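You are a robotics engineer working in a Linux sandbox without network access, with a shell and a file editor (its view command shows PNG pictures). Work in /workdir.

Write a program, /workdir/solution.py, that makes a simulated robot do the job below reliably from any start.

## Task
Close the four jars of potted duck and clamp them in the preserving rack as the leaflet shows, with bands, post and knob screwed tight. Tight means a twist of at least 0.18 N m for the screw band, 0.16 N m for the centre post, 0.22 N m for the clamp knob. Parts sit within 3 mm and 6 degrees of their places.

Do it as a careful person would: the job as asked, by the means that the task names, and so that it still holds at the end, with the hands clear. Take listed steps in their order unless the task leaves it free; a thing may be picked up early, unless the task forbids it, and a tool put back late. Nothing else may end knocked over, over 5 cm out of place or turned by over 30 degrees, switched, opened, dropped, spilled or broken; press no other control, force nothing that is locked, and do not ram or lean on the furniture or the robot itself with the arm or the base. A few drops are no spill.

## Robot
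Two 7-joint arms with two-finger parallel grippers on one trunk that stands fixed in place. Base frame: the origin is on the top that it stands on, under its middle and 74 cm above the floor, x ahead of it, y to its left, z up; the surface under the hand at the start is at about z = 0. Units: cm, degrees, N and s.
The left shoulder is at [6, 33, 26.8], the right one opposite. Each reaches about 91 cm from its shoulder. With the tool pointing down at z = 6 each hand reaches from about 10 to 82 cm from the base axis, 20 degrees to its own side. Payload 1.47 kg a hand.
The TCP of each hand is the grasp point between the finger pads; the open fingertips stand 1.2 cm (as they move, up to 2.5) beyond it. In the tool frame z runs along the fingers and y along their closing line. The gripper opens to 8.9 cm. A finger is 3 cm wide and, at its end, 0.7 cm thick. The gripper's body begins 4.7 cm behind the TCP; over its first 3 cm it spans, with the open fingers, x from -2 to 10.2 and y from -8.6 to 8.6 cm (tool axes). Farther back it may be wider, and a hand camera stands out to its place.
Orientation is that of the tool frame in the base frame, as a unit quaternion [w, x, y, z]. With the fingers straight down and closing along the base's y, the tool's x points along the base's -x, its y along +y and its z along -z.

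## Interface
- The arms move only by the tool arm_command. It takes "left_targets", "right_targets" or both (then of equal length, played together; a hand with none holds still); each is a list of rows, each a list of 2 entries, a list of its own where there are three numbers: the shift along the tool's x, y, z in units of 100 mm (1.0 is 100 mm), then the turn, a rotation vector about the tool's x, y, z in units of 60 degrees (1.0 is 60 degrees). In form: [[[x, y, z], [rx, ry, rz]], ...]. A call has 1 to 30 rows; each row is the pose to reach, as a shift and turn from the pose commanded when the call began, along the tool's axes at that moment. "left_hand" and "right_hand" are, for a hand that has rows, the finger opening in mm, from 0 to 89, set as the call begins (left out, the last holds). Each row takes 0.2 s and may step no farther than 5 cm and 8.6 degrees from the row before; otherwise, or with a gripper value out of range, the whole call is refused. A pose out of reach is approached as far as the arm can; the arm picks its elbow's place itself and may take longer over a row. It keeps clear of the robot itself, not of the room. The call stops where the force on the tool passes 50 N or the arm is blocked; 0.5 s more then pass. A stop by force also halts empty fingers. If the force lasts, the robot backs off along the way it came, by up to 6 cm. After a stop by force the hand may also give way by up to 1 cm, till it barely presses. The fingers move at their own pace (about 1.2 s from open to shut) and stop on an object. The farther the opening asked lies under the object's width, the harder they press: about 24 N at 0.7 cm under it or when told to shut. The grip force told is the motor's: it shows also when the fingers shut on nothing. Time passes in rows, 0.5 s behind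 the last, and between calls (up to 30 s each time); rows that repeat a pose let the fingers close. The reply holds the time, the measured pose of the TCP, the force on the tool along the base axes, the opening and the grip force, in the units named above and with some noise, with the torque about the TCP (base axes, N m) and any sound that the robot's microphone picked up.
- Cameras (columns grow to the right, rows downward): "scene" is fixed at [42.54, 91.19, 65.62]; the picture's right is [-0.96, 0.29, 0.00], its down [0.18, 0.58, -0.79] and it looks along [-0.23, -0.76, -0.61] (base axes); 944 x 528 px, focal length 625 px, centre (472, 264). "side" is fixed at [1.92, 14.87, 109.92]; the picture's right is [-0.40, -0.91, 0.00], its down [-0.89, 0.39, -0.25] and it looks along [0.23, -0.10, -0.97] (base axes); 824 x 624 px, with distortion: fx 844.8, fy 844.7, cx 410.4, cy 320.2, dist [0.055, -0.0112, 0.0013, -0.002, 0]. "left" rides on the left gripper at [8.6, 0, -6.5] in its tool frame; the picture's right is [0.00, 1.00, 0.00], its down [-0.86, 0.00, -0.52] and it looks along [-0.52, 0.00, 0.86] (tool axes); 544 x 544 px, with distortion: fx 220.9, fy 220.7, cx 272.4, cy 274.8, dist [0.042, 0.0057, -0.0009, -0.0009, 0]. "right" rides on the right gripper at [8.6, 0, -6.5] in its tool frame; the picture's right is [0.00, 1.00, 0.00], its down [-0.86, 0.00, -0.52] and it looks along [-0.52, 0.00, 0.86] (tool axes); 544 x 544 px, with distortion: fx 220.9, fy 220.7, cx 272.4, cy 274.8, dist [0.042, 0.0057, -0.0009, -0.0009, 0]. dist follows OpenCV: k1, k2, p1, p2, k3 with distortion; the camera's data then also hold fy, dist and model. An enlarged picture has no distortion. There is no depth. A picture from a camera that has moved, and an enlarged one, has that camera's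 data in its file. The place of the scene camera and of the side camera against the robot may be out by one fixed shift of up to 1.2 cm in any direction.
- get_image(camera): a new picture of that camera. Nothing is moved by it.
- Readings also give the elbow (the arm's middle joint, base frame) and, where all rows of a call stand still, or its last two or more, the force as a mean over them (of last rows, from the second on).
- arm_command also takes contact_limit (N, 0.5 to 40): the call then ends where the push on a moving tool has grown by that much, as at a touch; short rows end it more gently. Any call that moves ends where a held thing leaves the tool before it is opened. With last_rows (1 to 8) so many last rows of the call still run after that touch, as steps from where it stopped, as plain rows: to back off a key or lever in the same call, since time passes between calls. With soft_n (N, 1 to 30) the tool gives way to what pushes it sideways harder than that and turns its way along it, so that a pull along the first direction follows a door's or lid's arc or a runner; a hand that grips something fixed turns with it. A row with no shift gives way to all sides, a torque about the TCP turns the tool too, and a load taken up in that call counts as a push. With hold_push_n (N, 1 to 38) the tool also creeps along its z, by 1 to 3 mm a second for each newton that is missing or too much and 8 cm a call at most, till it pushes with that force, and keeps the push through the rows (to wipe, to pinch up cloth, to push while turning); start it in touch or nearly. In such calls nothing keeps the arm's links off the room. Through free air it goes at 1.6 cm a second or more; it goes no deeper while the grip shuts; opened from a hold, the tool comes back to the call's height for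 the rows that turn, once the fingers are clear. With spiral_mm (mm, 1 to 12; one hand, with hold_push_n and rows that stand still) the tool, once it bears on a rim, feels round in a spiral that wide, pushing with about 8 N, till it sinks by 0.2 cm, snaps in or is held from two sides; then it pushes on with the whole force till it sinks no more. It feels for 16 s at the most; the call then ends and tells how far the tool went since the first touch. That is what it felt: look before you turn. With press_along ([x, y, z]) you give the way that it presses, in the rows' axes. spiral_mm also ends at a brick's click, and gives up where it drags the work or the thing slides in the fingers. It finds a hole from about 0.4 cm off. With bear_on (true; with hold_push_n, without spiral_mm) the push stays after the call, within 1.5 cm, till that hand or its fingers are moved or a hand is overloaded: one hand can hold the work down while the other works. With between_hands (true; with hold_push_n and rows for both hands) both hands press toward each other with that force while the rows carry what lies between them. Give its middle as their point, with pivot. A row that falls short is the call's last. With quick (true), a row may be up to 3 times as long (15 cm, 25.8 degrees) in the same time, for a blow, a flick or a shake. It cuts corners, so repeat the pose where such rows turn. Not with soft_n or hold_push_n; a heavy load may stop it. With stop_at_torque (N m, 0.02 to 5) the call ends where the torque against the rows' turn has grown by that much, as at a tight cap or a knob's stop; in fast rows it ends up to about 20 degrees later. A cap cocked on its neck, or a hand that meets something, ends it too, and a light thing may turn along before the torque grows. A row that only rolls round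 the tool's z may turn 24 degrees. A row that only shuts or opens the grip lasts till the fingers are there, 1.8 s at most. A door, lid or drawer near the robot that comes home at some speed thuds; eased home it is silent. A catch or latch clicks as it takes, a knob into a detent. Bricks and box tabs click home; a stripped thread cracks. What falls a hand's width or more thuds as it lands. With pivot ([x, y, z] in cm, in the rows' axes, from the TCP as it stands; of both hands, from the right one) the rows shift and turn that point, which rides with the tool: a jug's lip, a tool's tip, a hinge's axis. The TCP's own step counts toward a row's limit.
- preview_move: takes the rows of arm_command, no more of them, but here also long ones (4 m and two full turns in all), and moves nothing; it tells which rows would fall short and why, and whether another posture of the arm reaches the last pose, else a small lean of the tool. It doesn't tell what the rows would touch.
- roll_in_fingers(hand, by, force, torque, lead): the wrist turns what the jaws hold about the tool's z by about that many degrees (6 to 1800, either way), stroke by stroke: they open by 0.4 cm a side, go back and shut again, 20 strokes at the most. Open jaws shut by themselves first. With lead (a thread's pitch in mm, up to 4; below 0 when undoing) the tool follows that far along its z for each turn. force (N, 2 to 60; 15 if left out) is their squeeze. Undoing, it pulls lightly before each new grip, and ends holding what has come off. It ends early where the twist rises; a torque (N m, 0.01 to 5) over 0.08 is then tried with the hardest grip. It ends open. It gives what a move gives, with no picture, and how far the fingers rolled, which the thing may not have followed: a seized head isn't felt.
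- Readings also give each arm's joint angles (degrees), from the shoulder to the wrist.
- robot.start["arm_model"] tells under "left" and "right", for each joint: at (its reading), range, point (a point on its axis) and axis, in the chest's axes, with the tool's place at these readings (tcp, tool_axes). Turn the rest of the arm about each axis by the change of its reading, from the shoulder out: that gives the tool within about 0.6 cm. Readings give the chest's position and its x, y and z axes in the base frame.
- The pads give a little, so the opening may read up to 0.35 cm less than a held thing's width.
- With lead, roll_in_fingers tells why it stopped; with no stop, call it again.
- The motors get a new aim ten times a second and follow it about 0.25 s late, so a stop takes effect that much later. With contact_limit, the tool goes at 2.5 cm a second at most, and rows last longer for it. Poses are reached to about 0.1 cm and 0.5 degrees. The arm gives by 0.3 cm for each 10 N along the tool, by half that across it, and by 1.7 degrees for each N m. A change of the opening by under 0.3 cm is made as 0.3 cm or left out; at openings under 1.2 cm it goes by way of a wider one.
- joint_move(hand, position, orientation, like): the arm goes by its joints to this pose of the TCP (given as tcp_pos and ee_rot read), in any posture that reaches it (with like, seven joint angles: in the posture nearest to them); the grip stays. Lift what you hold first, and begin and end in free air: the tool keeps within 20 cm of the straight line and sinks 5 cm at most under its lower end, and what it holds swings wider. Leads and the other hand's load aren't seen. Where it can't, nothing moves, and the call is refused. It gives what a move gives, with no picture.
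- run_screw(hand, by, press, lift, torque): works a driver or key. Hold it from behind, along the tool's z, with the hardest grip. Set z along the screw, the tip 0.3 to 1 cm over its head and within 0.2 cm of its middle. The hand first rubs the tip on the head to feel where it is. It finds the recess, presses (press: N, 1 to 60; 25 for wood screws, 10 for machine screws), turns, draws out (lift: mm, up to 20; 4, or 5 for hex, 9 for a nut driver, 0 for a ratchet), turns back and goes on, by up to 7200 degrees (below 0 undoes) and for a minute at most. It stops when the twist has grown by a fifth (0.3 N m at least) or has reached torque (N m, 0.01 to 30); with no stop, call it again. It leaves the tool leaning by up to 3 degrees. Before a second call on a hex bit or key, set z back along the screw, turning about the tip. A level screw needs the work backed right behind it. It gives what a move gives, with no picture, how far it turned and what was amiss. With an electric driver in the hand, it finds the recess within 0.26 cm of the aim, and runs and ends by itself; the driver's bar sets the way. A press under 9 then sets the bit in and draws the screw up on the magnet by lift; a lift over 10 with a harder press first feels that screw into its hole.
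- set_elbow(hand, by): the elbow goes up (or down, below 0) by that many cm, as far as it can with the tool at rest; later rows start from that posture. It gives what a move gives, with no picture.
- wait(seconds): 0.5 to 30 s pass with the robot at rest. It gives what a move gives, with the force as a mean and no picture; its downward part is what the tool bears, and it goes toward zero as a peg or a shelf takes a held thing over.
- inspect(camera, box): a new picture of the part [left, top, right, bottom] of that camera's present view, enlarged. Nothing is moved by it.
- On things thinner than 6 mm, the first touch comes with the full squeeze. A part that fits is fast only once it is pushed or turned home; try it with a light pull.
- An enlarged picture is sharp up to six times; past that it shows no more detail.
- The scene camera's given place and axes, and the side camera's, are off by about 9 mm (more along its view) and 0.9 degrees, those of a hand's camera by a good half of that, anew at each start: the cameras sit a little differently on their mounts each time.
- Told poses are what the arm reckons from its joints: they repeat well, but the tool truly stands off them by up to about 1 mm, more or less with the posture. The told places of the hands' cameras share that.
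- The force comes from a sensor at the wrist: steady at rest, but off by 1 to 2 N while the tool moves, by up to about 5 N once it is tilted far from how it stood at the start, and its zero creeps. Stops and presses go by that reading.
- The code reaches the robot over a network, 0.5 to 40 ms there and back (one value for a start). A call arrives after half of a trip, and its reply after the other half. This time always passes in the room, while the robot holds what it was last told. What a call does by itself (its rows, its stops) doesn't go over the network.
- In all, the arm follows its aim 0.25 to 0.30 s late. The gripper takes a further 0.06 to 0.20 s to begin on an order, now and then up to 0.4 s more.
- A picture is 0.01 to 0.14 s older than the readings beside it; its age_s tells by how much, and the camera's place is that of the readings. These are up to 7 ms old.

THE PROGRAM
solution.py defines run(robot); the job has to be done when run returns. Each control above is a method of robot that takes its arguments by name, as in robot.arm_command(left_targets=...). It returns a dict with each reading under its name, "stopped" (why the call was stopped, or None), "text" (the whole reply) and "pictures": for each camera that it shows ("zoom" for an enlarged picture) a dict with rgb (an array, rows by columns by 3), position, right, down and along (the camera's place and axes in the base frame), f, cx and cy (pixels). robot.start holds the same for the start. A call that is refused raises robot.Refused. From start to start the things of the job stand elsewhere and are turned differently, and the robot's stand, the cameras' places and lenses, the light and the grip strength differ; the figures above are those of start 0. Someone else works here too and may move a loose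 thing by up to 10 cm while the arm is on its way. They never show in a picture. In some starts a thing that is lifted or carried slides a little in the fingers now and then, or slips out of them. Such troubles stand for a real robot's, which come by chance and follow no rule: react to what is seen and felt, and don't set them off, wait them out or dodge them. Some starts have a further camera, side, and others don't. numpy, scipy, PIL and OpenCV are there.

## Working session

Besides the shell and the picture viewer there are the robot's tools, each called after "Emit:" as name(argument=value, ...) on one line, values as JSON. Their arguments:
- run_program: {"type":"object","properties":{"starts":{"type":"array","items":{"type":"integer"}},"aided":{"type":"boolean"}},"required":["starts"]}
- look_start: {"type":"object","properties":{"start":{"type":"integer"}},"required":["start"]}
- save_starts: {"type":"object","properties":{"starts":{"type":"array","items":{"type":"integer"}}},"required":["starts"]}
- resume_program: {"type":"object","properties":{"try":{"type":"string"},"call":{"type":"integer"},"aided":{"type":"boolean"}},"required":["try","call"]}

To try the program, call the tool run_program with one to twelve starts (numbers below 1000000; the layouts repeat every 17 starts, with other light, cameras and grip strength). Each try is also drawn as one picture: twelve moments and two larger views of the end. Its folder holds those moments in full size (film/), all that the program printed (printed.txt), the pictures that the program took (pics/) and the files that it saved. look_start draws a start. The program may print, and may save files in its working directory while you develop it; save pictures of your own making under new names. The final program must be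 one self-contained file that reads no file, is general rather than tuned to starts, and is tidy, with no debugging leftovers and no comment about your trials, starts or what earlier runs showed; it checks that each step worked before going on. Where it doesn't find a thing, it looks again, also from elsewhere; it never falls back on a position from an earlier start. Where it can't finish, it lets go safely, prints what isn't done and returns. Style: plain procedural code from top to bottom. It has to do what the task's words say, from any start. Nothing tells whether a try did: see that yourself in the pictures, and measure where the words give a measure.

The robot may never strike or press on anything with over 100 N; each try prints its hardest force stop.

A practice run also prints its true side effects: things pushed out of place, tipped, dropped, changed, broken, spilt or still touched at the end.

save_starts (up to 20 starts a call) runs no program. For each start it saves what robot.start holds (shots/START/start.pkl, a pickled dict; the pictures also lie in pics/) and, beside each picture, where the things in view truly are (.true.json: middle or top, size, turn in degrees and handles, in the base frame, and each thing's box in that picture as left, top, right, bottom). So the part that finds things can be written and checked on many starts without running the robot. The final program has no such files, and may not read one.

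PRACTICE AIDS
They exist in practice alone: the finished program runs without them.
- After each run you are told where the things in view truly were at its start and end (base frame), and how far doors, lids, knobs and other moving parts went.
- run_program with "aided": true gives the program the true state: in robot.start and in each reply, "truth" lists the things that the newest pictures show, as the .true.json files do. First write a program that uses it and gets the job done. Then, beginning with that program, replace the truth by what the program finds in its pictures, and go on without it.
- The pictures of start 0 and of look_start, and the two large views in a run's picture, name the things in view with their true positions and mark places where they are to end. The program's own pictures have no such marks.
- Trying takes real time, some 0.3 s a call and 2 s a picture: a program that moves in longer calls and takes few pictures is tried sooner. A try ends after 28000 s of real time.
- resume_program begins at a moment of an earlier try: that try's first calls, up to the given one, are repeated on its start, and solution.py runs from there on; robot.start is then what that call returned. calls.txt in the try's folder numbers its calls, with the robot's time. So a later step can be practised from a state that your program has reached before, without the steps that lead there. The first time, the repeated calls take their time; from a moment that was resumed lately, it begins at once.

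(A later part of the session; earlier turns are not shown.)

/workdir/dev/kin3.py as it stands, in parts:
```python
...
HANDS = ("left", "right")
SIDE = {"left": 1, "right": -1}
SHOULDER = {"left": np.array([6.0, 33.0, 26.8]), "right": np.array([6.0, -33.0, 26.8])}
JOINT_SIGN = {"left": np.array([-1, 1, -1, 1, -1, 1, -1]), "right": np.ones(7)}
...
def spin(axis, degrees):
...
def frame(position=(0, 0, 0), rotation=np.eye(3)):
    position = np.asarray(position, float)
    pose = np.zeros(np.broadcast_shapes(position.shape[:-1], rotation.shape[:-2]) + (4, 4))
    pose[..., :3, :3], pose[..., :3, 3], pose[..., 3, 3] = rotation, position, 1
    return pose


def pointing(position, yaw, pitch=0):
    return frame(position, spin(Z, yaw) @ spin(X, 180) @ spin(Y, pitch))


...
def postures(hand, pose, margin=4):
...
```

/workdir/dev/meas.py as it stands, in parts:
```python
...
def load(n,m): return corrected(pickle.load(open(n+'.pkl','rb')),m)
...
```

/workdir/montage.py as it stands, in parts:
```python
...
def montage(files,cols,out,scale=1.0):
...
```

View /workdir/v/m1.png

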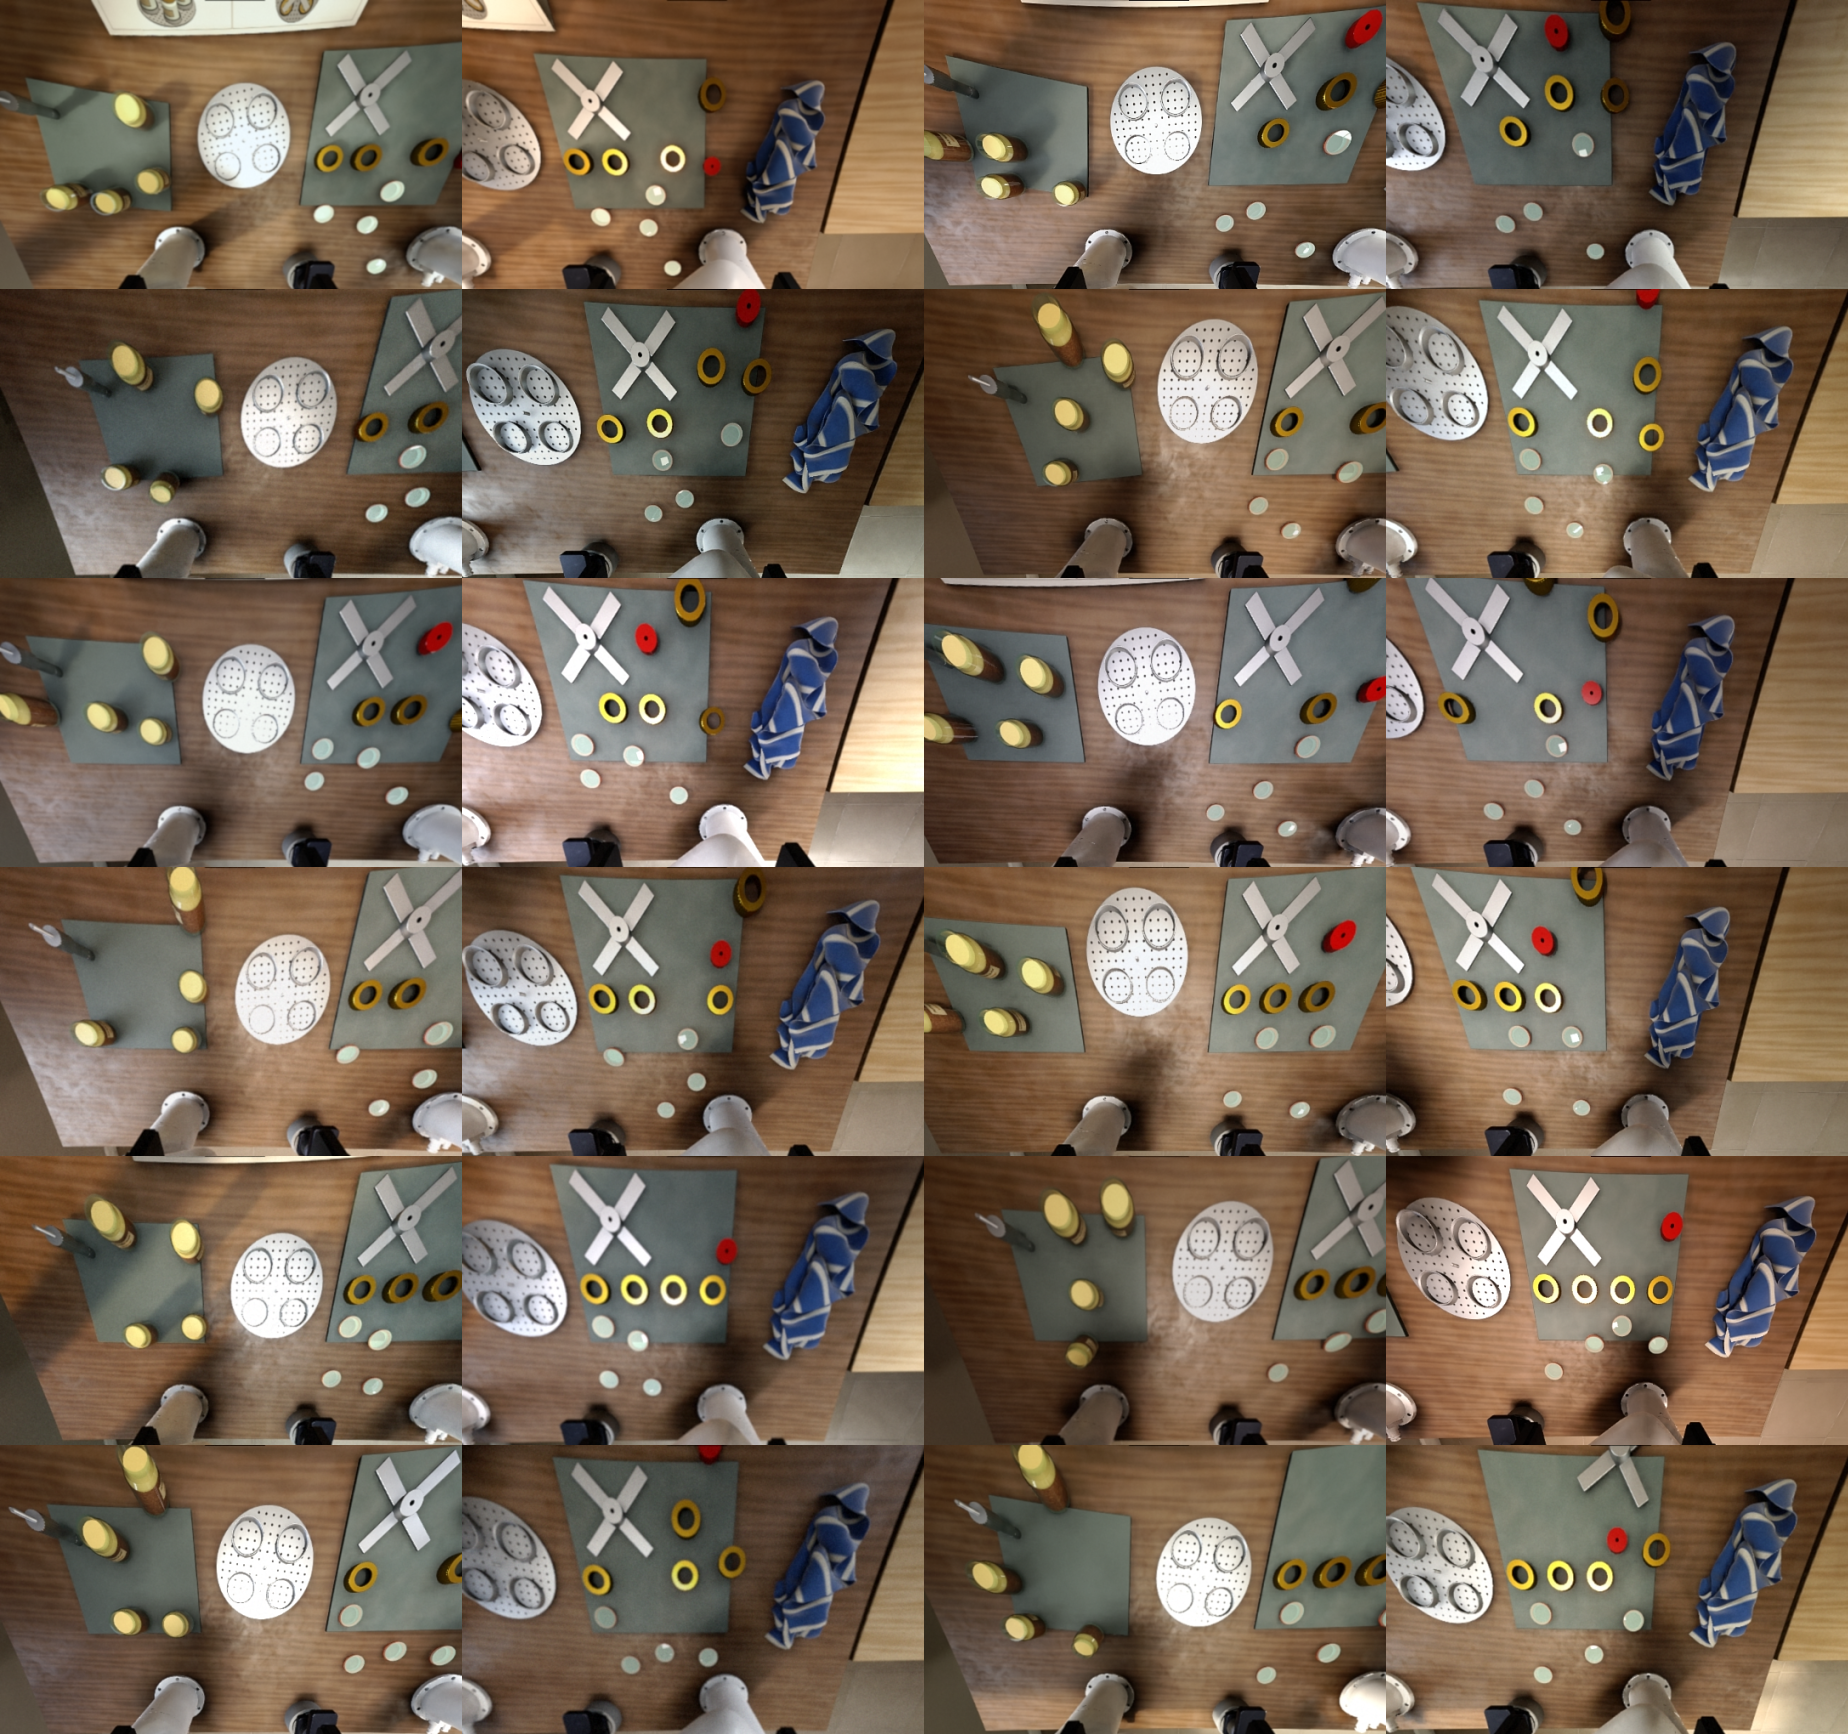

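View /workdir/v/m2.png

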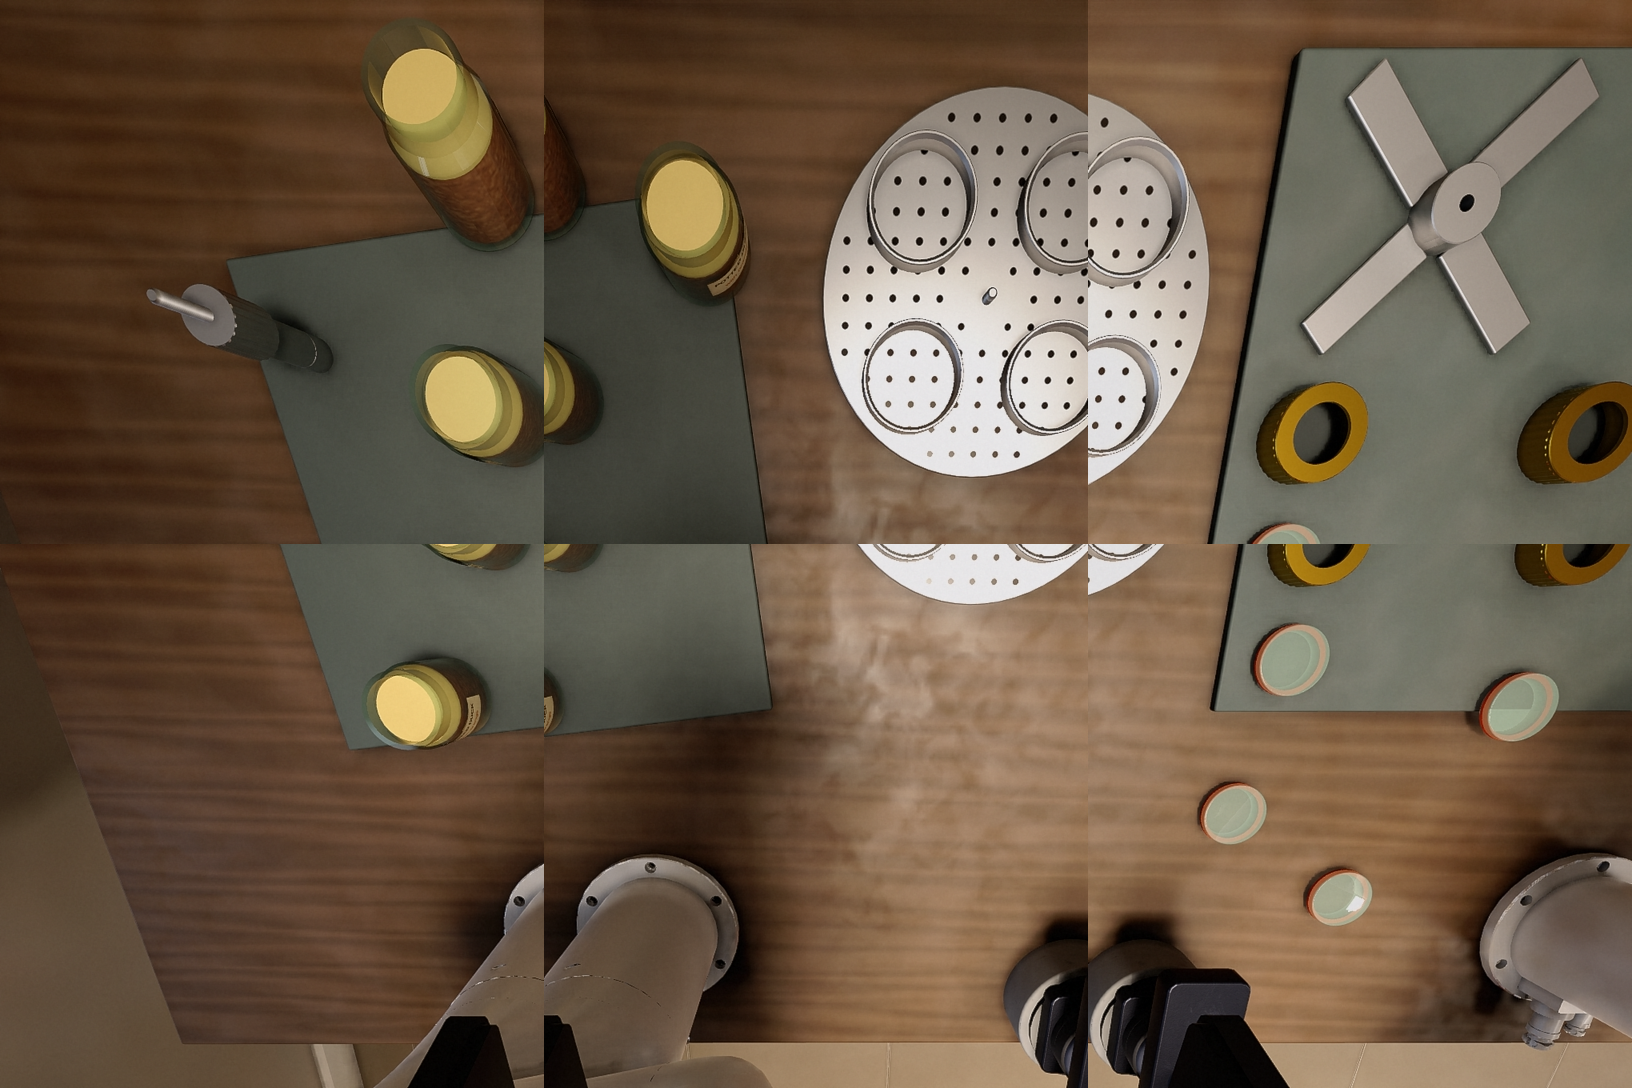

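```bash
cd /workdir && cat > /tmp/a.py <<'EOF'
import pickle,sys,cv2,numpy as np
sys.path.insert(0,'.'); from montage import montage
def edges(rgb):
    soft=cv2.GaussianBlur(np.sqrt(rgb.astype(np.float32)+10),(0,0),1.3)
    gx,gy=cv2.Sobel(soft,-1,1,0),cv2.Sobel(soft,-1,0,1)
    ch=np.argmax(gx**2+gy**2,2)[...,None]
    gx,gy=[np.take_along_axis(g,ch,2)[...,0] for g in (gx,gy)]
    m=np.median(np.hypot(gx,gy)); print(round(m,3),end=' ')
    lo=max(2.0*m,0.25)
    e=cv2.Canny((gx*200).astype(np.int16),(gy*200).astype(np.int16),lo*200,2*lo*200,L2gradient=True)
    return e
ims=[]
D='runs/003_start0/'
for f in [D+n for n in 'jar0 lid0 lid1 band1 cross1 knob1 post0 post3 rack2'.split()]+['runs/005_start0/'+n for n in 'jarin0 lidin bandin'.split()]:
    p=pickle.load(open(f+'.pkl','rb')); e=edges(p['rgb']); im=p['rgb'][:,:,::-1]//2; im=im.copy(); im[e>0]=(0,255,0); ims.append(im)
montage(ims,4,'v/m1.png',0.85)
ims=[]
for s,k,t in [(3,1,0),(3,1,2),(3,1,5),(9,0,1),(10,0,1),(0,1,0)]:
    d=pickle.load(open(f'runs/010_start{s}/survey.pkl','rb')); p=d[k]['tiles'][t]
    e=edges(p['rgb']); im=(p['rgb'][:,:,::-1]//2).copy(); im[e>0]=(0,255,0); ims.append(im)
montage(ims,3,'v/m2.png')
EOF
python /tmp/a.py
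```

```text
0.281 0.114 0.174 0.199 0.29 0.218 0.231 0.292 0.457 0.45 0.217 0.312 0.32 0.236 0.416 0.218 0.327 0.286 
```

View /workdir/v/m1.png

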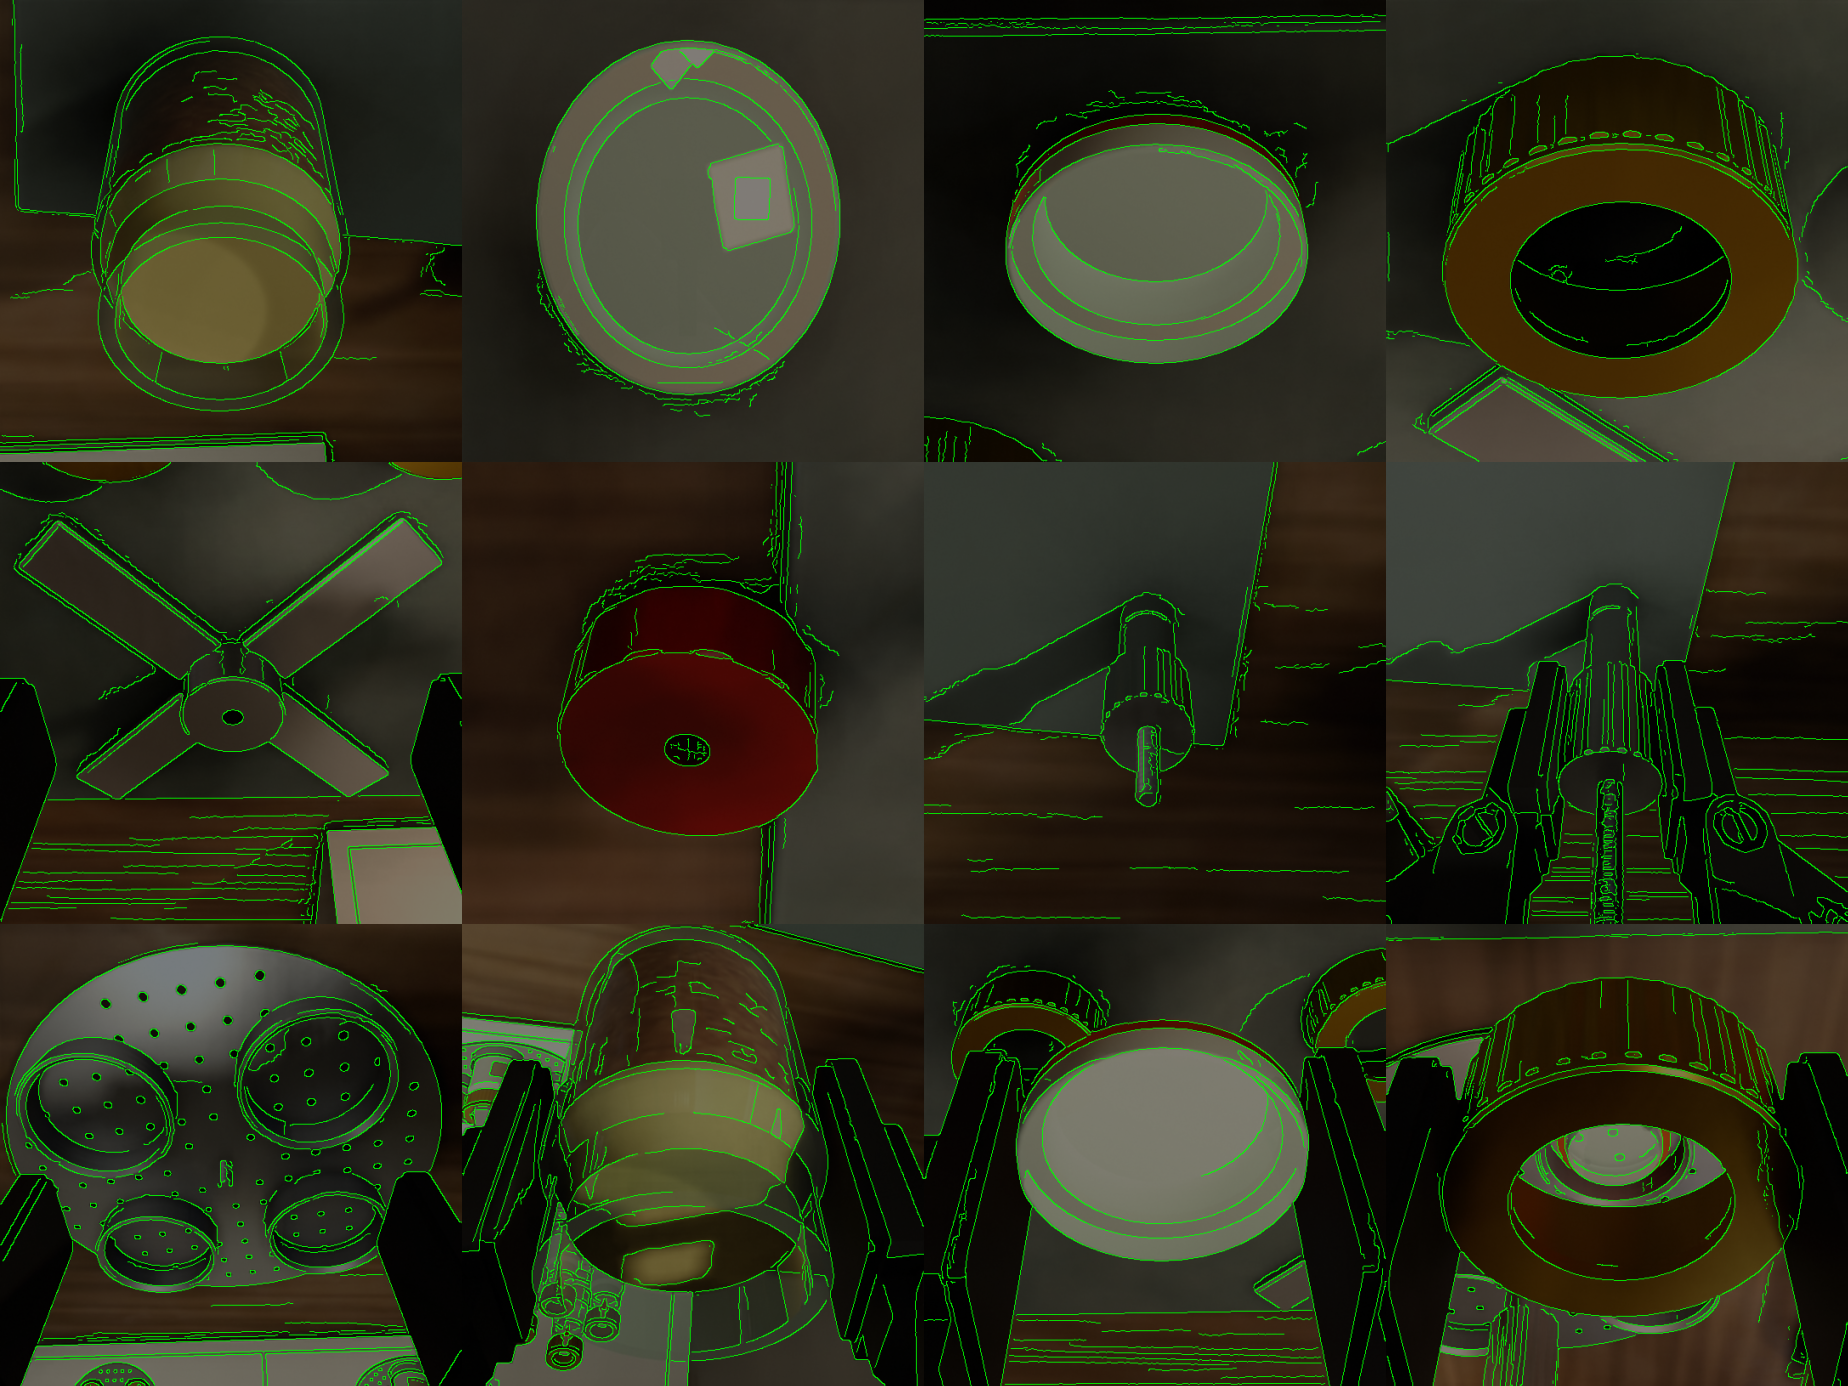

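View /workdir/v/m2.png

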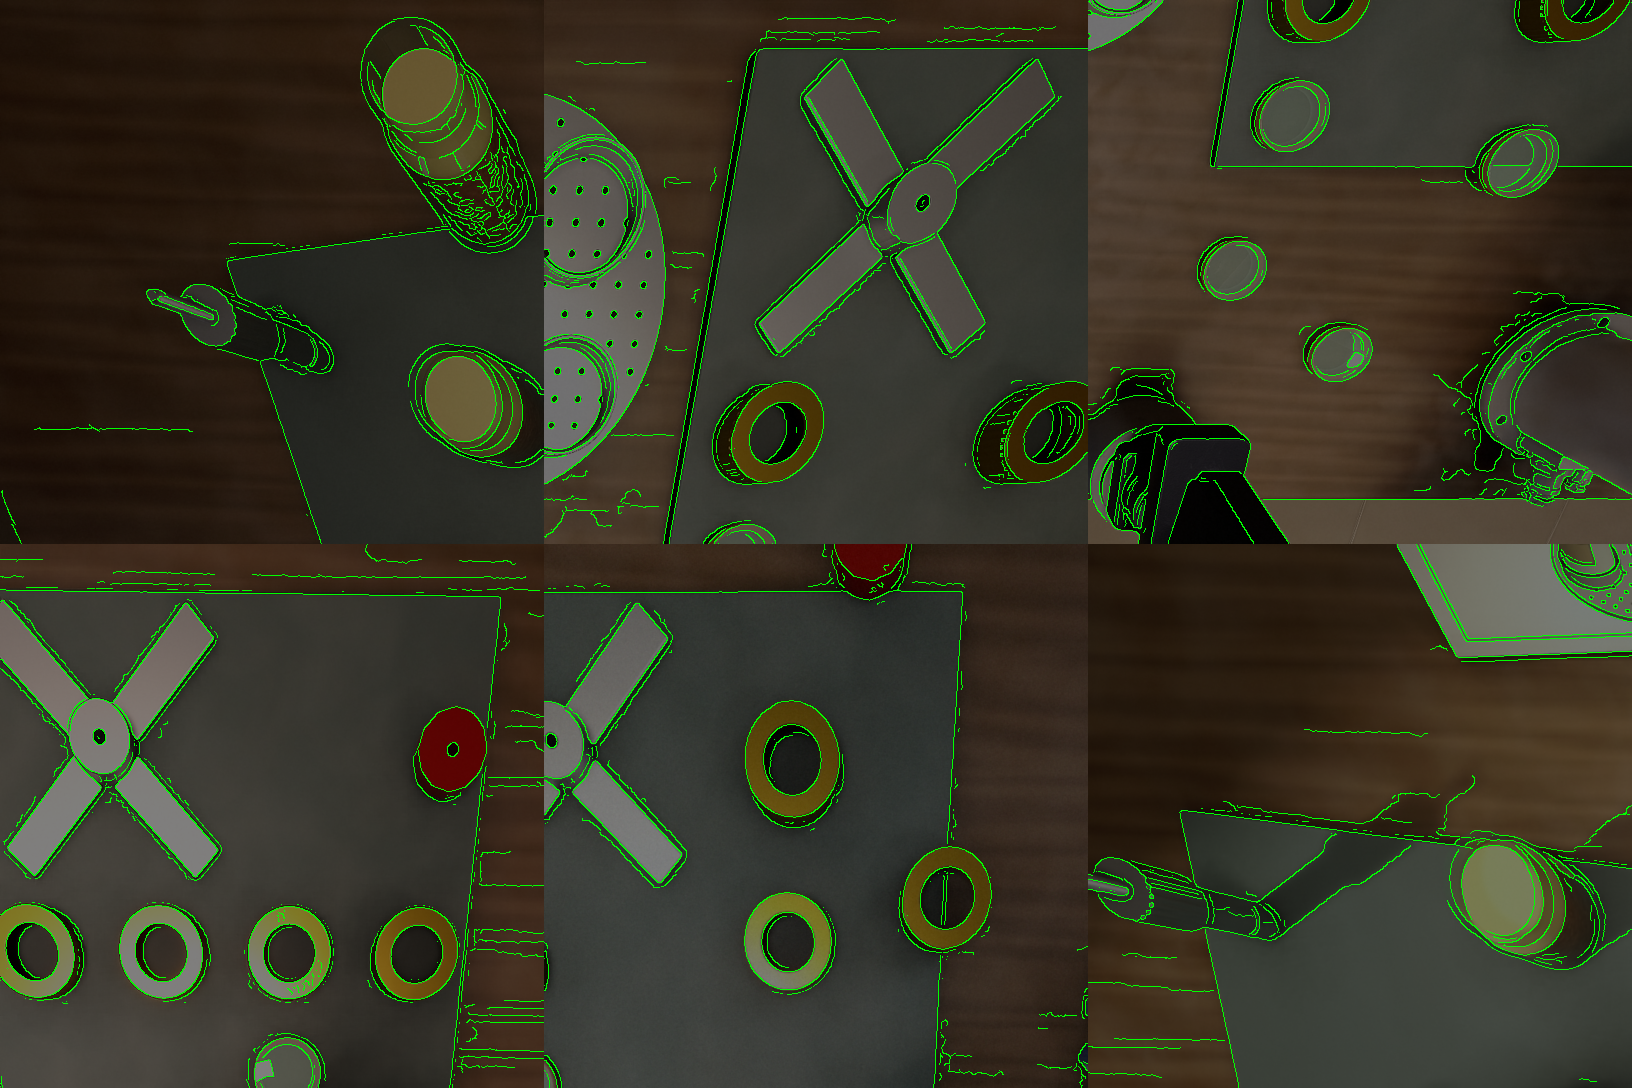

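```bash
cd /workdir && cp dev/kin3.py solution.py; cat >> solution.py <<'EOF'
import pickle
def jm(robot,h,pose):
    q=postures(h,pose); az=np.degrees(np.arctan2(pose[1,3]-SHOULDER[h][1],pose[0,3]-6))*JOINT_SIGN[h][0]
    b=q[np.argmin(np.abs(q[:,2])+np.abs(q[:,4])+np.abs(q[:,0]-az)+200*(q[:,5]<0))]
    x,y,z,w=Rotation.from_matrix(pose[:3,:3]).as_quat()
    return robot.joint_move(hand=h,position=pose[:3,3].tolist(),orientation=[w,x,y,z],like=b.tolist())
def zoom(robot,h,pose,P,size):
    c=pose[:3,3]+pose[:3,:3]@[8.6,0,-6.5]; d=(P-c)@pose[:3,:3]@np.array([[0,1,0],[-.8563,0,-.5166],[-.5166,0,.8563]]).T
    u=272.4+220.9*d[0]/d[2]; v=274.8+220.9*d[1]/d[2]; r=max(46,220.9*size/d[2])
    return robot.inspect(camera=h,box=[max(0,int(u-r)),max(0,int(v-r)),min(544,int(u+r)),min(544,int(v+r))])['pictures']['zoom']
def run(robot):
    out=[]; T=robot.get_image(camera='scene')['truth']+robot.start['truth']
    def get(n,y): return min([t for t in T if n in t['name']],key=lambda t:np.hypot(t['centre'][0]-33,t['centre'][1]-y)+10*t['tilt'])
    jm(robot,'right',pointing([25,-60,38],-50))
    for h,names,y in (('left',[('rack',18,12),('jar',14,6),('post',17,7)],50),('right',[('rack',18,12),('lid',8,4),('band',9,4),('knob',9,3.5),('cross',11,10)],-10)):
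        for n,z,size in names:
            t=get(n,y); P=np.array(t['centre']); az=np.degrees(np.arctan2(P[1]-SHOULDER[h][1],P[0]-6))
            jm(robot,h,pointing([P[0],P[1],26],az-135))
            for k,yaw in enumerate((-135,-45,45,135,90)):
                pose=pointing([P[0],P[1],z+(4 if k%2 else 0)],az+yaw)
                if k==4: pose=pointing(P*[1,1,0]+[0,0,z+3],az+yaw,0)@frame([-7,0,0])@frame(rotation=spin(Y,15))
                try: r=jm(robot,h,pose)
                except Exception as e: continue
                out.append(dict(zoom(robot,h,pose,P,size),hand=h,name=n,truth=t,k=k))
            jm(robot,h,pointing([P[0],P[1],26],az+90))
        jm(robot,h,pointing([25,60*SIDE[h],38],50*SIDE[h]))
    pickle.dump(out,open('close.pkl','wb'))
EOF
```

```text
(no output)
```

Emit:
run_program(starts=[8,0,6], aided=true)

```text
start 8: the program ran to its end; ended at 137 s after 100 calls; force stops 0; side effects: none; picture: runs/011_start8/film.png
truly, at the start (base frame, cm): preserving rack middle [33.6, 10.7, 1.0], turned -91.0 degrees; potted duck jar middle [24.8, 39.5, 4.5], turned -159.0 degrees; glass lid middle [26.2, -6.0, 1.6], turned -90.0 degrees; potted duck jar middle [26.6, 27.9, 4.5], turned 97.0 degrees; glass lid middle [23.3, -13.1, 1.6], turned 147.0 degrees; potted duck jar middle [42.9, 40.6, 4.5], turned -64.0 degrees; glass lid middle [11.9, -15.2, 0.7], turned -120.0 degrees; potted duck jar middle [40.7, 28.1, 4.5], turned -8.0 degrees; glass lid middle [13.9, -4.8, 0.7], turned 172.0 degrees; hold-down cross middle [43.8, -11.0, 1.8], turned -90.0 degrees; screw band middle [33.2, -6.0, 2.0], turned 90.0 degrees; screw band middle [33.2, -13.8, 2.0], turned 90.0 degrees; screw band middle [33.2, -21.6, 2.0],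 turned 90.0 degrees; screw band middle [33.2, -29.4, 2.0], turned 90.0 degrees; centre post middle [39.8, 48.0, 6.4], turned 90.0 degrees; clamp knob middle [39.5, -31.7, 2.0], turned 177.0 degrees
truly, at the end (base frame, cm): preserving rack middle [33.6, 10.7, 1.0], turned -91.0 degrees; potted duck jar middle [24.8, 39.5, 4.5], turned -159.0 degrees; glass lid middle [26.2, -6.0, 1.6], turned -90.0 degrees; potted duck jar middle [26.6, 27.9, 4.5], turned 97.0 degrees; glass lid middle [23.3, -13.1, 1.6], turned 147.0 degrees; potted duck jar middle [42.9, 40.6, 4.5], turned -64.0 degrees; glass lid middle [11.9, -15.2, 0.7], turned -120.0 degrees; potted duck jar middle [40.7, 28.1, 4.5], turned -8.0 degrees; glass lid middle [13.9, -4.8, 0.7], turned 172.0 degrees; hold-down cross middle [43.8, -11.0, 1.8], turned -90.0 degrees; screw band middle [33.2, -6.0, 2.0], turned 90.0 degrees; screw band middle [33.2, -13.8, 2.0], turned 90.0 degrees; screw band middle [33.2, -21.6, 2.0], turned 90.0 degrees; screw band middle [33.2, -29.4, 2.0], turned 90.0 degrees; centre post middle [39.8, 48.0, 6.4], turned 90.0 degrees; clamp knob middle [39.5, -31.7, 2.0], turned 177.0 degrees

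start 0: the program ran to its end; ended at 138 s after 100 calls; force stops 0; side effects: none; picture: runs/011_start0/film.png
truly, at the start (base frame, cm): preserving rack middle [31.8, 17.0, 1.0], turned -80.0 degrees; potted duck jar middle [19.6, 44.8, 4.5], turned -24.0 degrees; glass lid middle [15.9, -2.9, 0.8], turned -113.0 degrees; potted duck jar middle [23.8, 35.9, 4.5], turned 32.0 degrees; glass lid middle [1.3, -19.5, 0.7], turned 138.0 degrees; potted duck jar middle [35.7, 37.2, 4.5], turned 81.0 degrees; glass lid middle [21.2, -16.6, 1.6], turned -90.0 degrees; potted duck jar middle [20.3, 53.6, 4.5], turned 46.0 degrees; glass lid middle [13.0, -14.0, 0.7], turned 157.0 degrees; hold-down cross middle [38.8, -6.0, 1.8], turned -90.0 degrees; screw band middle [28.2, -1.0, 2.0], turned 90.0 degrees; screw band middle [28.2, -8.8, 2.0], turned 90.0 degrees; screw band middle [28.9, -21.0, 2.0], turned -159.0 degrees; screw band middle [40.0, -29.0, 1.7], turned -127.0 degrees; centre post middle [35.4, 53.7, 6.4], turned 84.0 degrees; clamp knob middle [27.4, -29.3, 1.1], turned -120.0 degrees
truly, at the end (base frame, cm): preserving rack middle [31.8, 17.0, 1.0], turned -80.0 degrees; potted duck jar middle [19.6, 44.8, 4.5], turned -24.0 degrees; glass lid middle [15.9, -2.9, 0.8], turned -113.0 degrees; potted duck jar middle [23.8, 35.9, 4.5], turned 32.0 degrees; glass lid middle [1.3, -19.5, 0.7], turned 138.0 degrees; potted duck jar middle [35.7, 37.2, 4.5], turned 81.0 degrees; glass lid middle [21.2, -16.6, 1.6], turned -90.0 degrees; potted duck jar middle [20.3, 53.6, 4.5], turned 46.0 degrees; glass lid middle [13.0, -14.0, 0.7], turned 157.0 degrees; hold-down cross middle [38.8, -6.0, 1.8], turned -90.0 degrees;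 screw band middle [28.2, -1.0, 2.0], turned 90.0 degrees; screw band middle [21.6, -6.9, 2.0], turned 90.0 degrees; screw band middle [28.9, -21.0, 2.0], turned -159.0 degrees; screw band middle [40.0, -29.0, 1.7], turned -127.0 degrees; centre post middle [35.4, 53.7, 6.4], turned 84.0 degrees; clamp knob middle [27.4, -29.3, 1.1], turned -120.0 degrees

start 6: the program ran to its end; ended at 140 s after 100 calls; force stops 0; side effects: none; picture: runs/011_start6/film.png
truly, at the start (base frame, cm): preserving rack middle [33.8, 10.2, 1.0], turned -85.0 degrees; potted duck jar middle [26.0, 48.7, 4.5], turned 31.0 degrees; glass lid middle [21.9, -5.8, 1.2], turned -82.0 degrees; potted duck jar middle [25.1, 30.3, 4.5], turned 94.0 degrees; glass lid middle [25.8, -22.8, 1.6], turned -155.0 degrees; potted duck jar middle [46.5, 28.0, 4.2], turned -165.0 degrees; glass lid middle [8.3, -16.9, 0.7], turned 79.0 degrees; potted duck jar middle [34.4, 27.8, 4.5], turned 142.0 degrees; glass lid middle [15.9, -24.8, 0.7], turned -35.0 degrees; hold-down cross middle [43.8, -11.0, 1.8], turned -90.0 degrees; screw band middle [33.2, -6.0, 2.0], turned 90.0 degrees; screw band middle [33.2, -13.8, 2.0], turned 90.0 degrees; screw band middle [48.6, -33.4, 1.7], turned -5.0 degrees; screw band middle [33.2, -29.4, 2.0], turned 90.0 degrees; centre post middle [39.8, 48.0, 6.4], turned 90.0 degrees; clamp knob middle [40.5, -29.1, 2.0], turned 118.0 degrees
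truly, at the end (base frame, cm): preserving rack middle [33.8, 10.2, 1.0], turned -85.0 degrees; potted duck jar middle [26.0, 48.7, 4.5], turned 31.0 degrees; glass lid middle [21.9, -5.8, 1.2], turned -82.0 degrees; potted duck jar middle [25.1, 30.3, 4.5], turned 94.0 degrees; glass lid middle [25.8, -22.8, 1.6], turned -155.0 degrees; potted duck jar middle [46.5, 28.0, 4.2], turned -165.0 degrees; glass lid middle [8.3, -16.9, 0.7], turned 79.0 degrees; potted duck jar middle [34.4, 27.8, 4.5], turned 142.0 degrees; glass lid middle [15.9, -24.8, 0.7], turned -35.0 degrees; hold-down cross middle [43.8, -11.0, 1.8], turned -90.0 degrees; screw band middle [33.2, -6.0, 2.0], turned 90.0 degrees; screw band middle [33.2, -13.8, 2.0], turned 90.0 degrees; screw band middle [48.6, -33.4, 1.7], turned -5.0 degrees; screw band middle [33.2, -29.4, 2.0], turned 90.0 degrees; centre post middle [39.8, 48.0, 6.4], turned 90.0 degrees; clamp knob middle [40.5, -29.1, 2.0], turned 118.0 degrees
```

```bash
cd /workdir && cat > dev/see.py <<'EOF'
from kin3 import *
from scipy.optimize import least_squares
inv=np.linalg.inv
DIRECTIONS = 12
def carry(pose, points):
    return points @ np.swapaxes(pose[..., :3, :3], -1, -2) + pose[..., None, :3, 3]
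def nudge(steps):
    steps = np.asarray(steps, float)
    return frame(steps[..., :3], Rotation.from_rotvec(steps[..., 3:], degrees=True).as_matrix())

def edge_distances(rgb):
    soft = cv2.GaussianBlur(np.sqrt(rgb.astype(np.float32) + 10), (0, 0), 1.3)
    across, down = cv2.Sobel(soft, -1, 1, 0), cv2.Sobel(soft, -1, 0, 1)
    channel = np.argmax(across ** 2 + down ** 2, 2)[..., None]
    across, down = (200 * np.take_along_axis(slope, channel, 2)[..., 0] for slope in (across, down))
    floor = np.clip(2 * np.median(np.hypot(across, down)), 50, 120)
    edges = cv2.Canny(across.astype(np.int16), down.astype(np.int16), floor, 2 * floor, L2gradient=True) > 0
    direction = np.arctan2(across, -down) / np.pi * DIRECTIONS
    maps = []
    for k in range(DIRECTIONS):
        alike = np.abs((direction - k + DIRECTIONS / 2) % DIRECTIONS - DIRECTIONS / 2) < 1.1
        maps.append(cv2.distanceTransform((~(edges & alike)).astype(np.uint8), cv2.DIST_L2, 5))
    return np.minimum(maps, 250).astype(np.float16)

def make_view(shot, mount=np.eye(4)):
    pose = frame(shot["position"], np.stack([shot["right"], shot["down"], shot["along"]], 1))
    return dict(pose=pose @ mount, f=shot["f"], centre=np.array([shot["cx"], shot["cy"]]), rgb=shot["rgb"], gaps=edge_distances(shot["rgb"]))

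def pixels(view, pose, points):
    seen = carry((inv(view["pose"]) @ pose).astype(np.float32), points.astype(np.float32))
    return seen[..., :2] / np.maximum(seen[..., 2:], 0.1) * np.float32(view["f"]) + view["centre"].astype(np.float32)

HOLES = [(1.4 * i, 1.4 * j) for i in range(-6, 7) for j in range(-6, 7) if 1.2 < np.hypot(i, j) < 6.4]
RINGS = [(4.3, 4.3), (-4.3, 4.3), (-4.3, -4.3), (4.3, -4.3)]
SHAPES = {
 "rack": dict(circles=[(0, 0, 9.75, 0.7)] + [(x, y, r, 2.1) for x, y in RINGS for r in (2.86, 2.98)] + [(x, y, 0.17, 0.7) for x, y in HOLES],
              solids=[(x, y, 2.69, 2.98, 0.7, 2.0) for x, y in RINGS]),
}
def hidden(solids, points, eye):
    blocked = np.zeros(len(points), bool)
    for x, y, inner, outer, low, high in solids:
        rays = eye - points
        rays[:, Z] += 1e-6
        reach = (np.linspace(low + 0.02, high - 0.02, 24)[:, None] - points[:, Z]) / rays[:, Z]
        radius = np.linalg.norm(points[:, :2] + reach[..., None] * rays[:, :2] - (x, y), axis=2)
        blocked |= ((reach > 0) & (reach < 1) & (radius > inner + 0.02) & (radius < outer - 0.02)).any(0)
    return blocked

def outline(kind, eye):
    shape = SHAPES[kind]
    points, tangents = [], []
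    for x, y, radius, height in shape["circles"]:
        angles = np.linspace(0, 2 * np.pi, int(min(2 + 16 * radius, 44)), endpoint=False) + 0.7 * height
        points.append(np.stack([x + radius * np.cos(angles), y + radius * np.sin(angles), 0 * angles + height], 1))
        tangents.append(np.stack([-np.sin(angles), np.cos(angles), 0 * angles], 1))
    lines = list(shape.get("lines", []))
    for radius, low, high in shape.get("walls", []):
        if np.hypot(*eye[:2]) > 1.5 * radius:
            for sign in (-1, 1):
                angle = np.arctan2(eye[Y], eye[X]) + sign * np.arccos(radius / np.hypot(*eye[:2]))
                lines.append([(radius * np.cos(angle), radius * np.sin(angle), h) for h in (low, high)])
    for start, end in np.array(lines):
        length = np.linalg.norm(end - start)
        points.append(np.linspace(start, end, int(3 + 2.5 * length))[1:-1])
        tangents.append(np.tile((end - start) / length, (len(points[-1]), 1)))
    points, tangents = np.concatenate(points), np.concatenate(tangents)
    visible = ~hidden(shape["solids"], points, eye)
    return points[visible], tangents[visible]

def support(view, poses, points, tangents, slack):
    at = pixels(view, poses, points)
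    run = pixels(view, poses, points + 0.05 * tangents) - at
    direction = np.rint(np.arctan2(run[..., 1], run[..., 0]) / np.pi * DIRECTIONS).astype(int) % DIRECTIONS
    height, width = view["gaps"].shape[1:]
    column, row = np.clip(at[..., 0], 0, width - 1).astype(int), np.clip(at[..., 1], 0, height - 1).astype(int)
    gaps = view["gaps"][direction, row, column].astype(np.float32)
    inside = (column > 0) & (column < width - 1) & (row > 0) & (row < height - 1)
    return (inside / (1 + (gaps / slack) ** 2)).mean(-1)

def fit(view, kind, pose, spread, rounds=30, count=240, pivot=0, seed=0):
    random = np.random.default_rng(seed)
    spread = np.array(spread, float)
    centre = frame([0, 0, pivot])
    scale = view["f"] / (inv(view["pose"]) @ pose @ centre)[Z, 3]
    mean, cover = np.zeros(6), np.diag(spread ** 2)
    found = pose
    for k, slack in enumerate(np.geomspace(max(0.5 * spread[0] * scale, 2), 1.5, rounds)):
        if k % 5 == 0:
            points, tangents = outline(kind, (inv(found) @ view["pose"])[:3, 3])
        steps = random.multivariate_normal(mean, cover, count)
        scores = support(view, pose @ centre @ nudge(steps) @ inv(centre), points, tangents, slack)
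        scores -= 0.005 * ((steps / np.maximum(spread, 1e-9)) ** 2).sum(1)
        best = steps[np.argsort(-scores)[:count // 8]]
        cover = 0.3 * cover + 0.7 * (best - mean).T @ (best - mean) / len(best)
        mean = best.mean(0)
        found = pose @ centre @ nudge(mean) @ inv(centre)
    return found, float(support(view, found, points, tangents, 2.0))

def draw(view, kind, pose, im=None, col=(255,0,255)):
    if im is None: im=(255*(view['rgb'][:,:,::-1]/255.)**0.8).astype(np.uint8).copy()
    pts,_=outline(kind,(inv(pose)@view['pose'])[:3,3])
    for u in pixels(view,pose,pts): cv2.circle(im,(int(u[0]),int(u[1])),1,col,-1)
    return im

def solve_mount(cams, racks):
    """cams: told camera poses, racks: rack pose in each camera's frame"""
    corners = np.array([(7 * i, 7 * j, 0.7) for i in (-1, 1) for j in (-1, 1)])
    def errors(x):
        placed = np.array([carry(c @ nudge(x) @ r, corners) for c, r in zip(cams, racks)])
        return np.r_[(placed - placed.mean(0)).ravel(), (placed[..., Z] - 0.7).ravel(), 0.01 * x]
    s = least_squares(errors, np.zeros(6), loss="soft_l1", f_scale=0.05)
    return s.x, np.abs(s.fun).max()
EOF
cat > dev/t_cal.py <<'EOF'
import sys,pickle,time; sys.path[:0]=['dev','.']
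from see import *; from montage import montage
np.set_printoptions(precision=3,suppress=True,linewidth=150)
M={}
ims=[]
for s in (0,8,6):
    D=pickle.load(open(f'runs/011_start{s}/close.pkl','rb'))
    for h in HANDS:
        cams,racks=[],[]
        for d in D:
            if d['name']=='rack' and d['hand']==h:
                v=make_view(d); t=d['truth']; p0=frame([*t['centre'][:2],0],spin(Z,t['yaw']))
                t0=time.time(); p,sc=fit(v,'rack',p0,[.5,.5,.5,1,1,1.5])
                print(s,h,d['k'],p[:3,3],round(sc,2),round(time.time()-t0,2))
                cams.append(v['pose']); racks.append(inv(v['pose'])@p)
                if s==8: ims.append(draw(v,'rack',p))
        m,e=solve_mount(cams,racks); M[s,h]=m; print('mount',m,e)
        for c,r in zip(cams,racks): print('   ',(c@nudge(m)@r)[:3,3],(c@nudge(m)@r)[:3,2])
print(np.load('dev/m_left0.npy')[5:])
pickle.dump(M,open('dev/mounts.pkl','wb'))
montage(ims[:6],3,'v/m1.png')
EOF
python dev/t_cal.py
```

```text
0 left 0 [31.489 16.551  0.104] 0.87 0.46
0 left 1 [32.237 16.64   0.047] 0.85 0.49
0 left 2 [32.071 17.377  0.077] 0.85 0.48
0 left 3 [31.315 17.29   0.104] 0.86 0.5
0 left 4 [31.635 17.433  0.219] 0.87 0.49
mount [ 0.158  0.089  0.23  -0.433  0.29   0.533] 0.07125680330753503
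    [31.78  16.964  0.013] [0.003 0.002 1.   ]
    [31.783 16.954 -0.044] [-0.    -0.003  1.   ]
    [31.779 16.965 -0.013] [0.002 0.001 1.   ]
    [31.772 16.98   0.013] [ 0.001 -0.001  1.   ]
    [31.762 16.919  0.015] [0.001 0.002 1.   ]
0 right 0 [31.83  17.058 -0.035] 0.85 0.5
0 right 1 [31.492 16.996 -0.059] 0.86 0.5
0 right 2 [31.637 16.685 -0.069] 0.86 0.48
0 right 3 [31.978 16.752 -0.04 ] 0.87 0.48
0 right 4 [31.829 16.628 -0.166] 0.87 0.51
mount [ 0.003  0.167 -0.075  0.609  0.206  0.584] 0.06426272456230409
    [31.736 16.863  0.024] [-0.001  0.001  1.   ]
    [31.739 16.884 -0.001] [-0.001 -0.001  1.   ]
    [31.731 16.881 -0.011] [0.001 0.    1.   ]
    [31.731 16.865  0.019] [ 0.    -0.001  1.   ]
    [31.759 16.882 -0.045] [-0.    -0.002  1.   ]
8 left 0 [33.942 10.836 -0.876] 0.87 0.45
8 left 1 [33.496 11.032 -0.892] 0.85 0.49
8 left 2 [33.286 10.609 -0.929] 0.85 0.49
8 left 3 [33.764 10.374 -0.886] 0.87 0.49
8 left 4 [33.644 10.57  -0.958] 0.88 0.5
mount [ 0.04   0.094 -0.961 -0.158 -0.211 -0.241] 0.058863867164888894
    [33.605 10.718  0.02 ] [ 0.    -0.001  1.   ]
    [33.626 10.707  0.004] [-0.001 -0.002  1.   ]
    [33.621 10.721 -0.033] [ 0.002 -0.001  1.   ]
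    [33.624 10.695  0.01 ] [-0.001 -0.001  1.   ]
    [33.622 10.705 -0.009] [-0.002 -0.003  1.   ]
8 right 0 [34.043 10.824  0.408] 0.81 0.51
8 right 1 [33.507 11.07   0.395] 0.83 0.49
8 right 2 [33.157 10.504  0.424] 0.81 0.5
8 right 3 [33.783 10.199  0.442] 0.84 0.51
8 right 4 [33.473 10.23   0.403] 0.85 0.49
mount [ 0.503 -0.33   0.319 -0.169 -0.033 -0.283] 0.06044713252872058
    [33.6   10.677 -0.008] [-0.001 -0.002  1.   ]
    [33.64  10.638 -0.023] [-0.004 -0.     1.   ]
    [33.6   10.652  0.008] [-0.001 -0.003  1.   ]
    [33.652 10.633  0.026] [-0.004  0.001  1.   ]
    [33.596 10.683  0.007] [-0.003  0.     1.   ]
6 left 0 [33.272 10.549 -0.651] 0.87 0.5
6 left 1 [33.389  9.589 -0.651] 0.85 0.5
6 left 2 [34.355  9.792 -0.675] 0.85 0.49
6 left 3 [34.192 10.765 -0.694] 0.87 0.46
6 left 4 [34.604 10.483 -0.473] 0.87 0.5
mount [-0.215  0.55  -0.362 -0.524 -0.544  0.295] 0.055228931759350175
    [33.827 10.171  0.016] [ 0.004 -0.002  1.   ]
    [33.782 10.185  0.017] [-0.001  0.     1.   ]
    [33.801 10.171 -0.008] [ 0.001 -0.001  1.   ]
    [33.796 10.172 -0.027] [-0.001  0.002  1.   ]
    [33.819 10.218  0.017] [0.003 0.002 1.   ]
6 right 0 [32.994  9.775  0.108] 0.86 0.49
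6 right 1 [34.109  9.172  0.065] 0.86 0.48
6 right 2 [34.697 10.365  0.111] 0.84 0.48
6 right 3 [33.542 10.946  0.125] 0.86 0.49
6 right 4 [34.283 10.881  0.162] 0.87 0.46
mount [-0.792 -0.092  0.114 -0.283 -0.029 -0.932] 0.06299292534565537
    [33.845 10.053 -0.   ] [-0.     0.001  1.   ]
    [33.808 10.055 -0.046] [0.001 0.002 1.   ]
    [33.847 10.089  0.002] [-0.002  0.001  1.   ]
    [33.847 10.067  0.014] [0.001 0.002 1.   ]
    [33.834 10.048  0.023] [0.    0.002 1.   ]
[ 0.033  0.02   0.251 -0.565  0.657  0.098]
```

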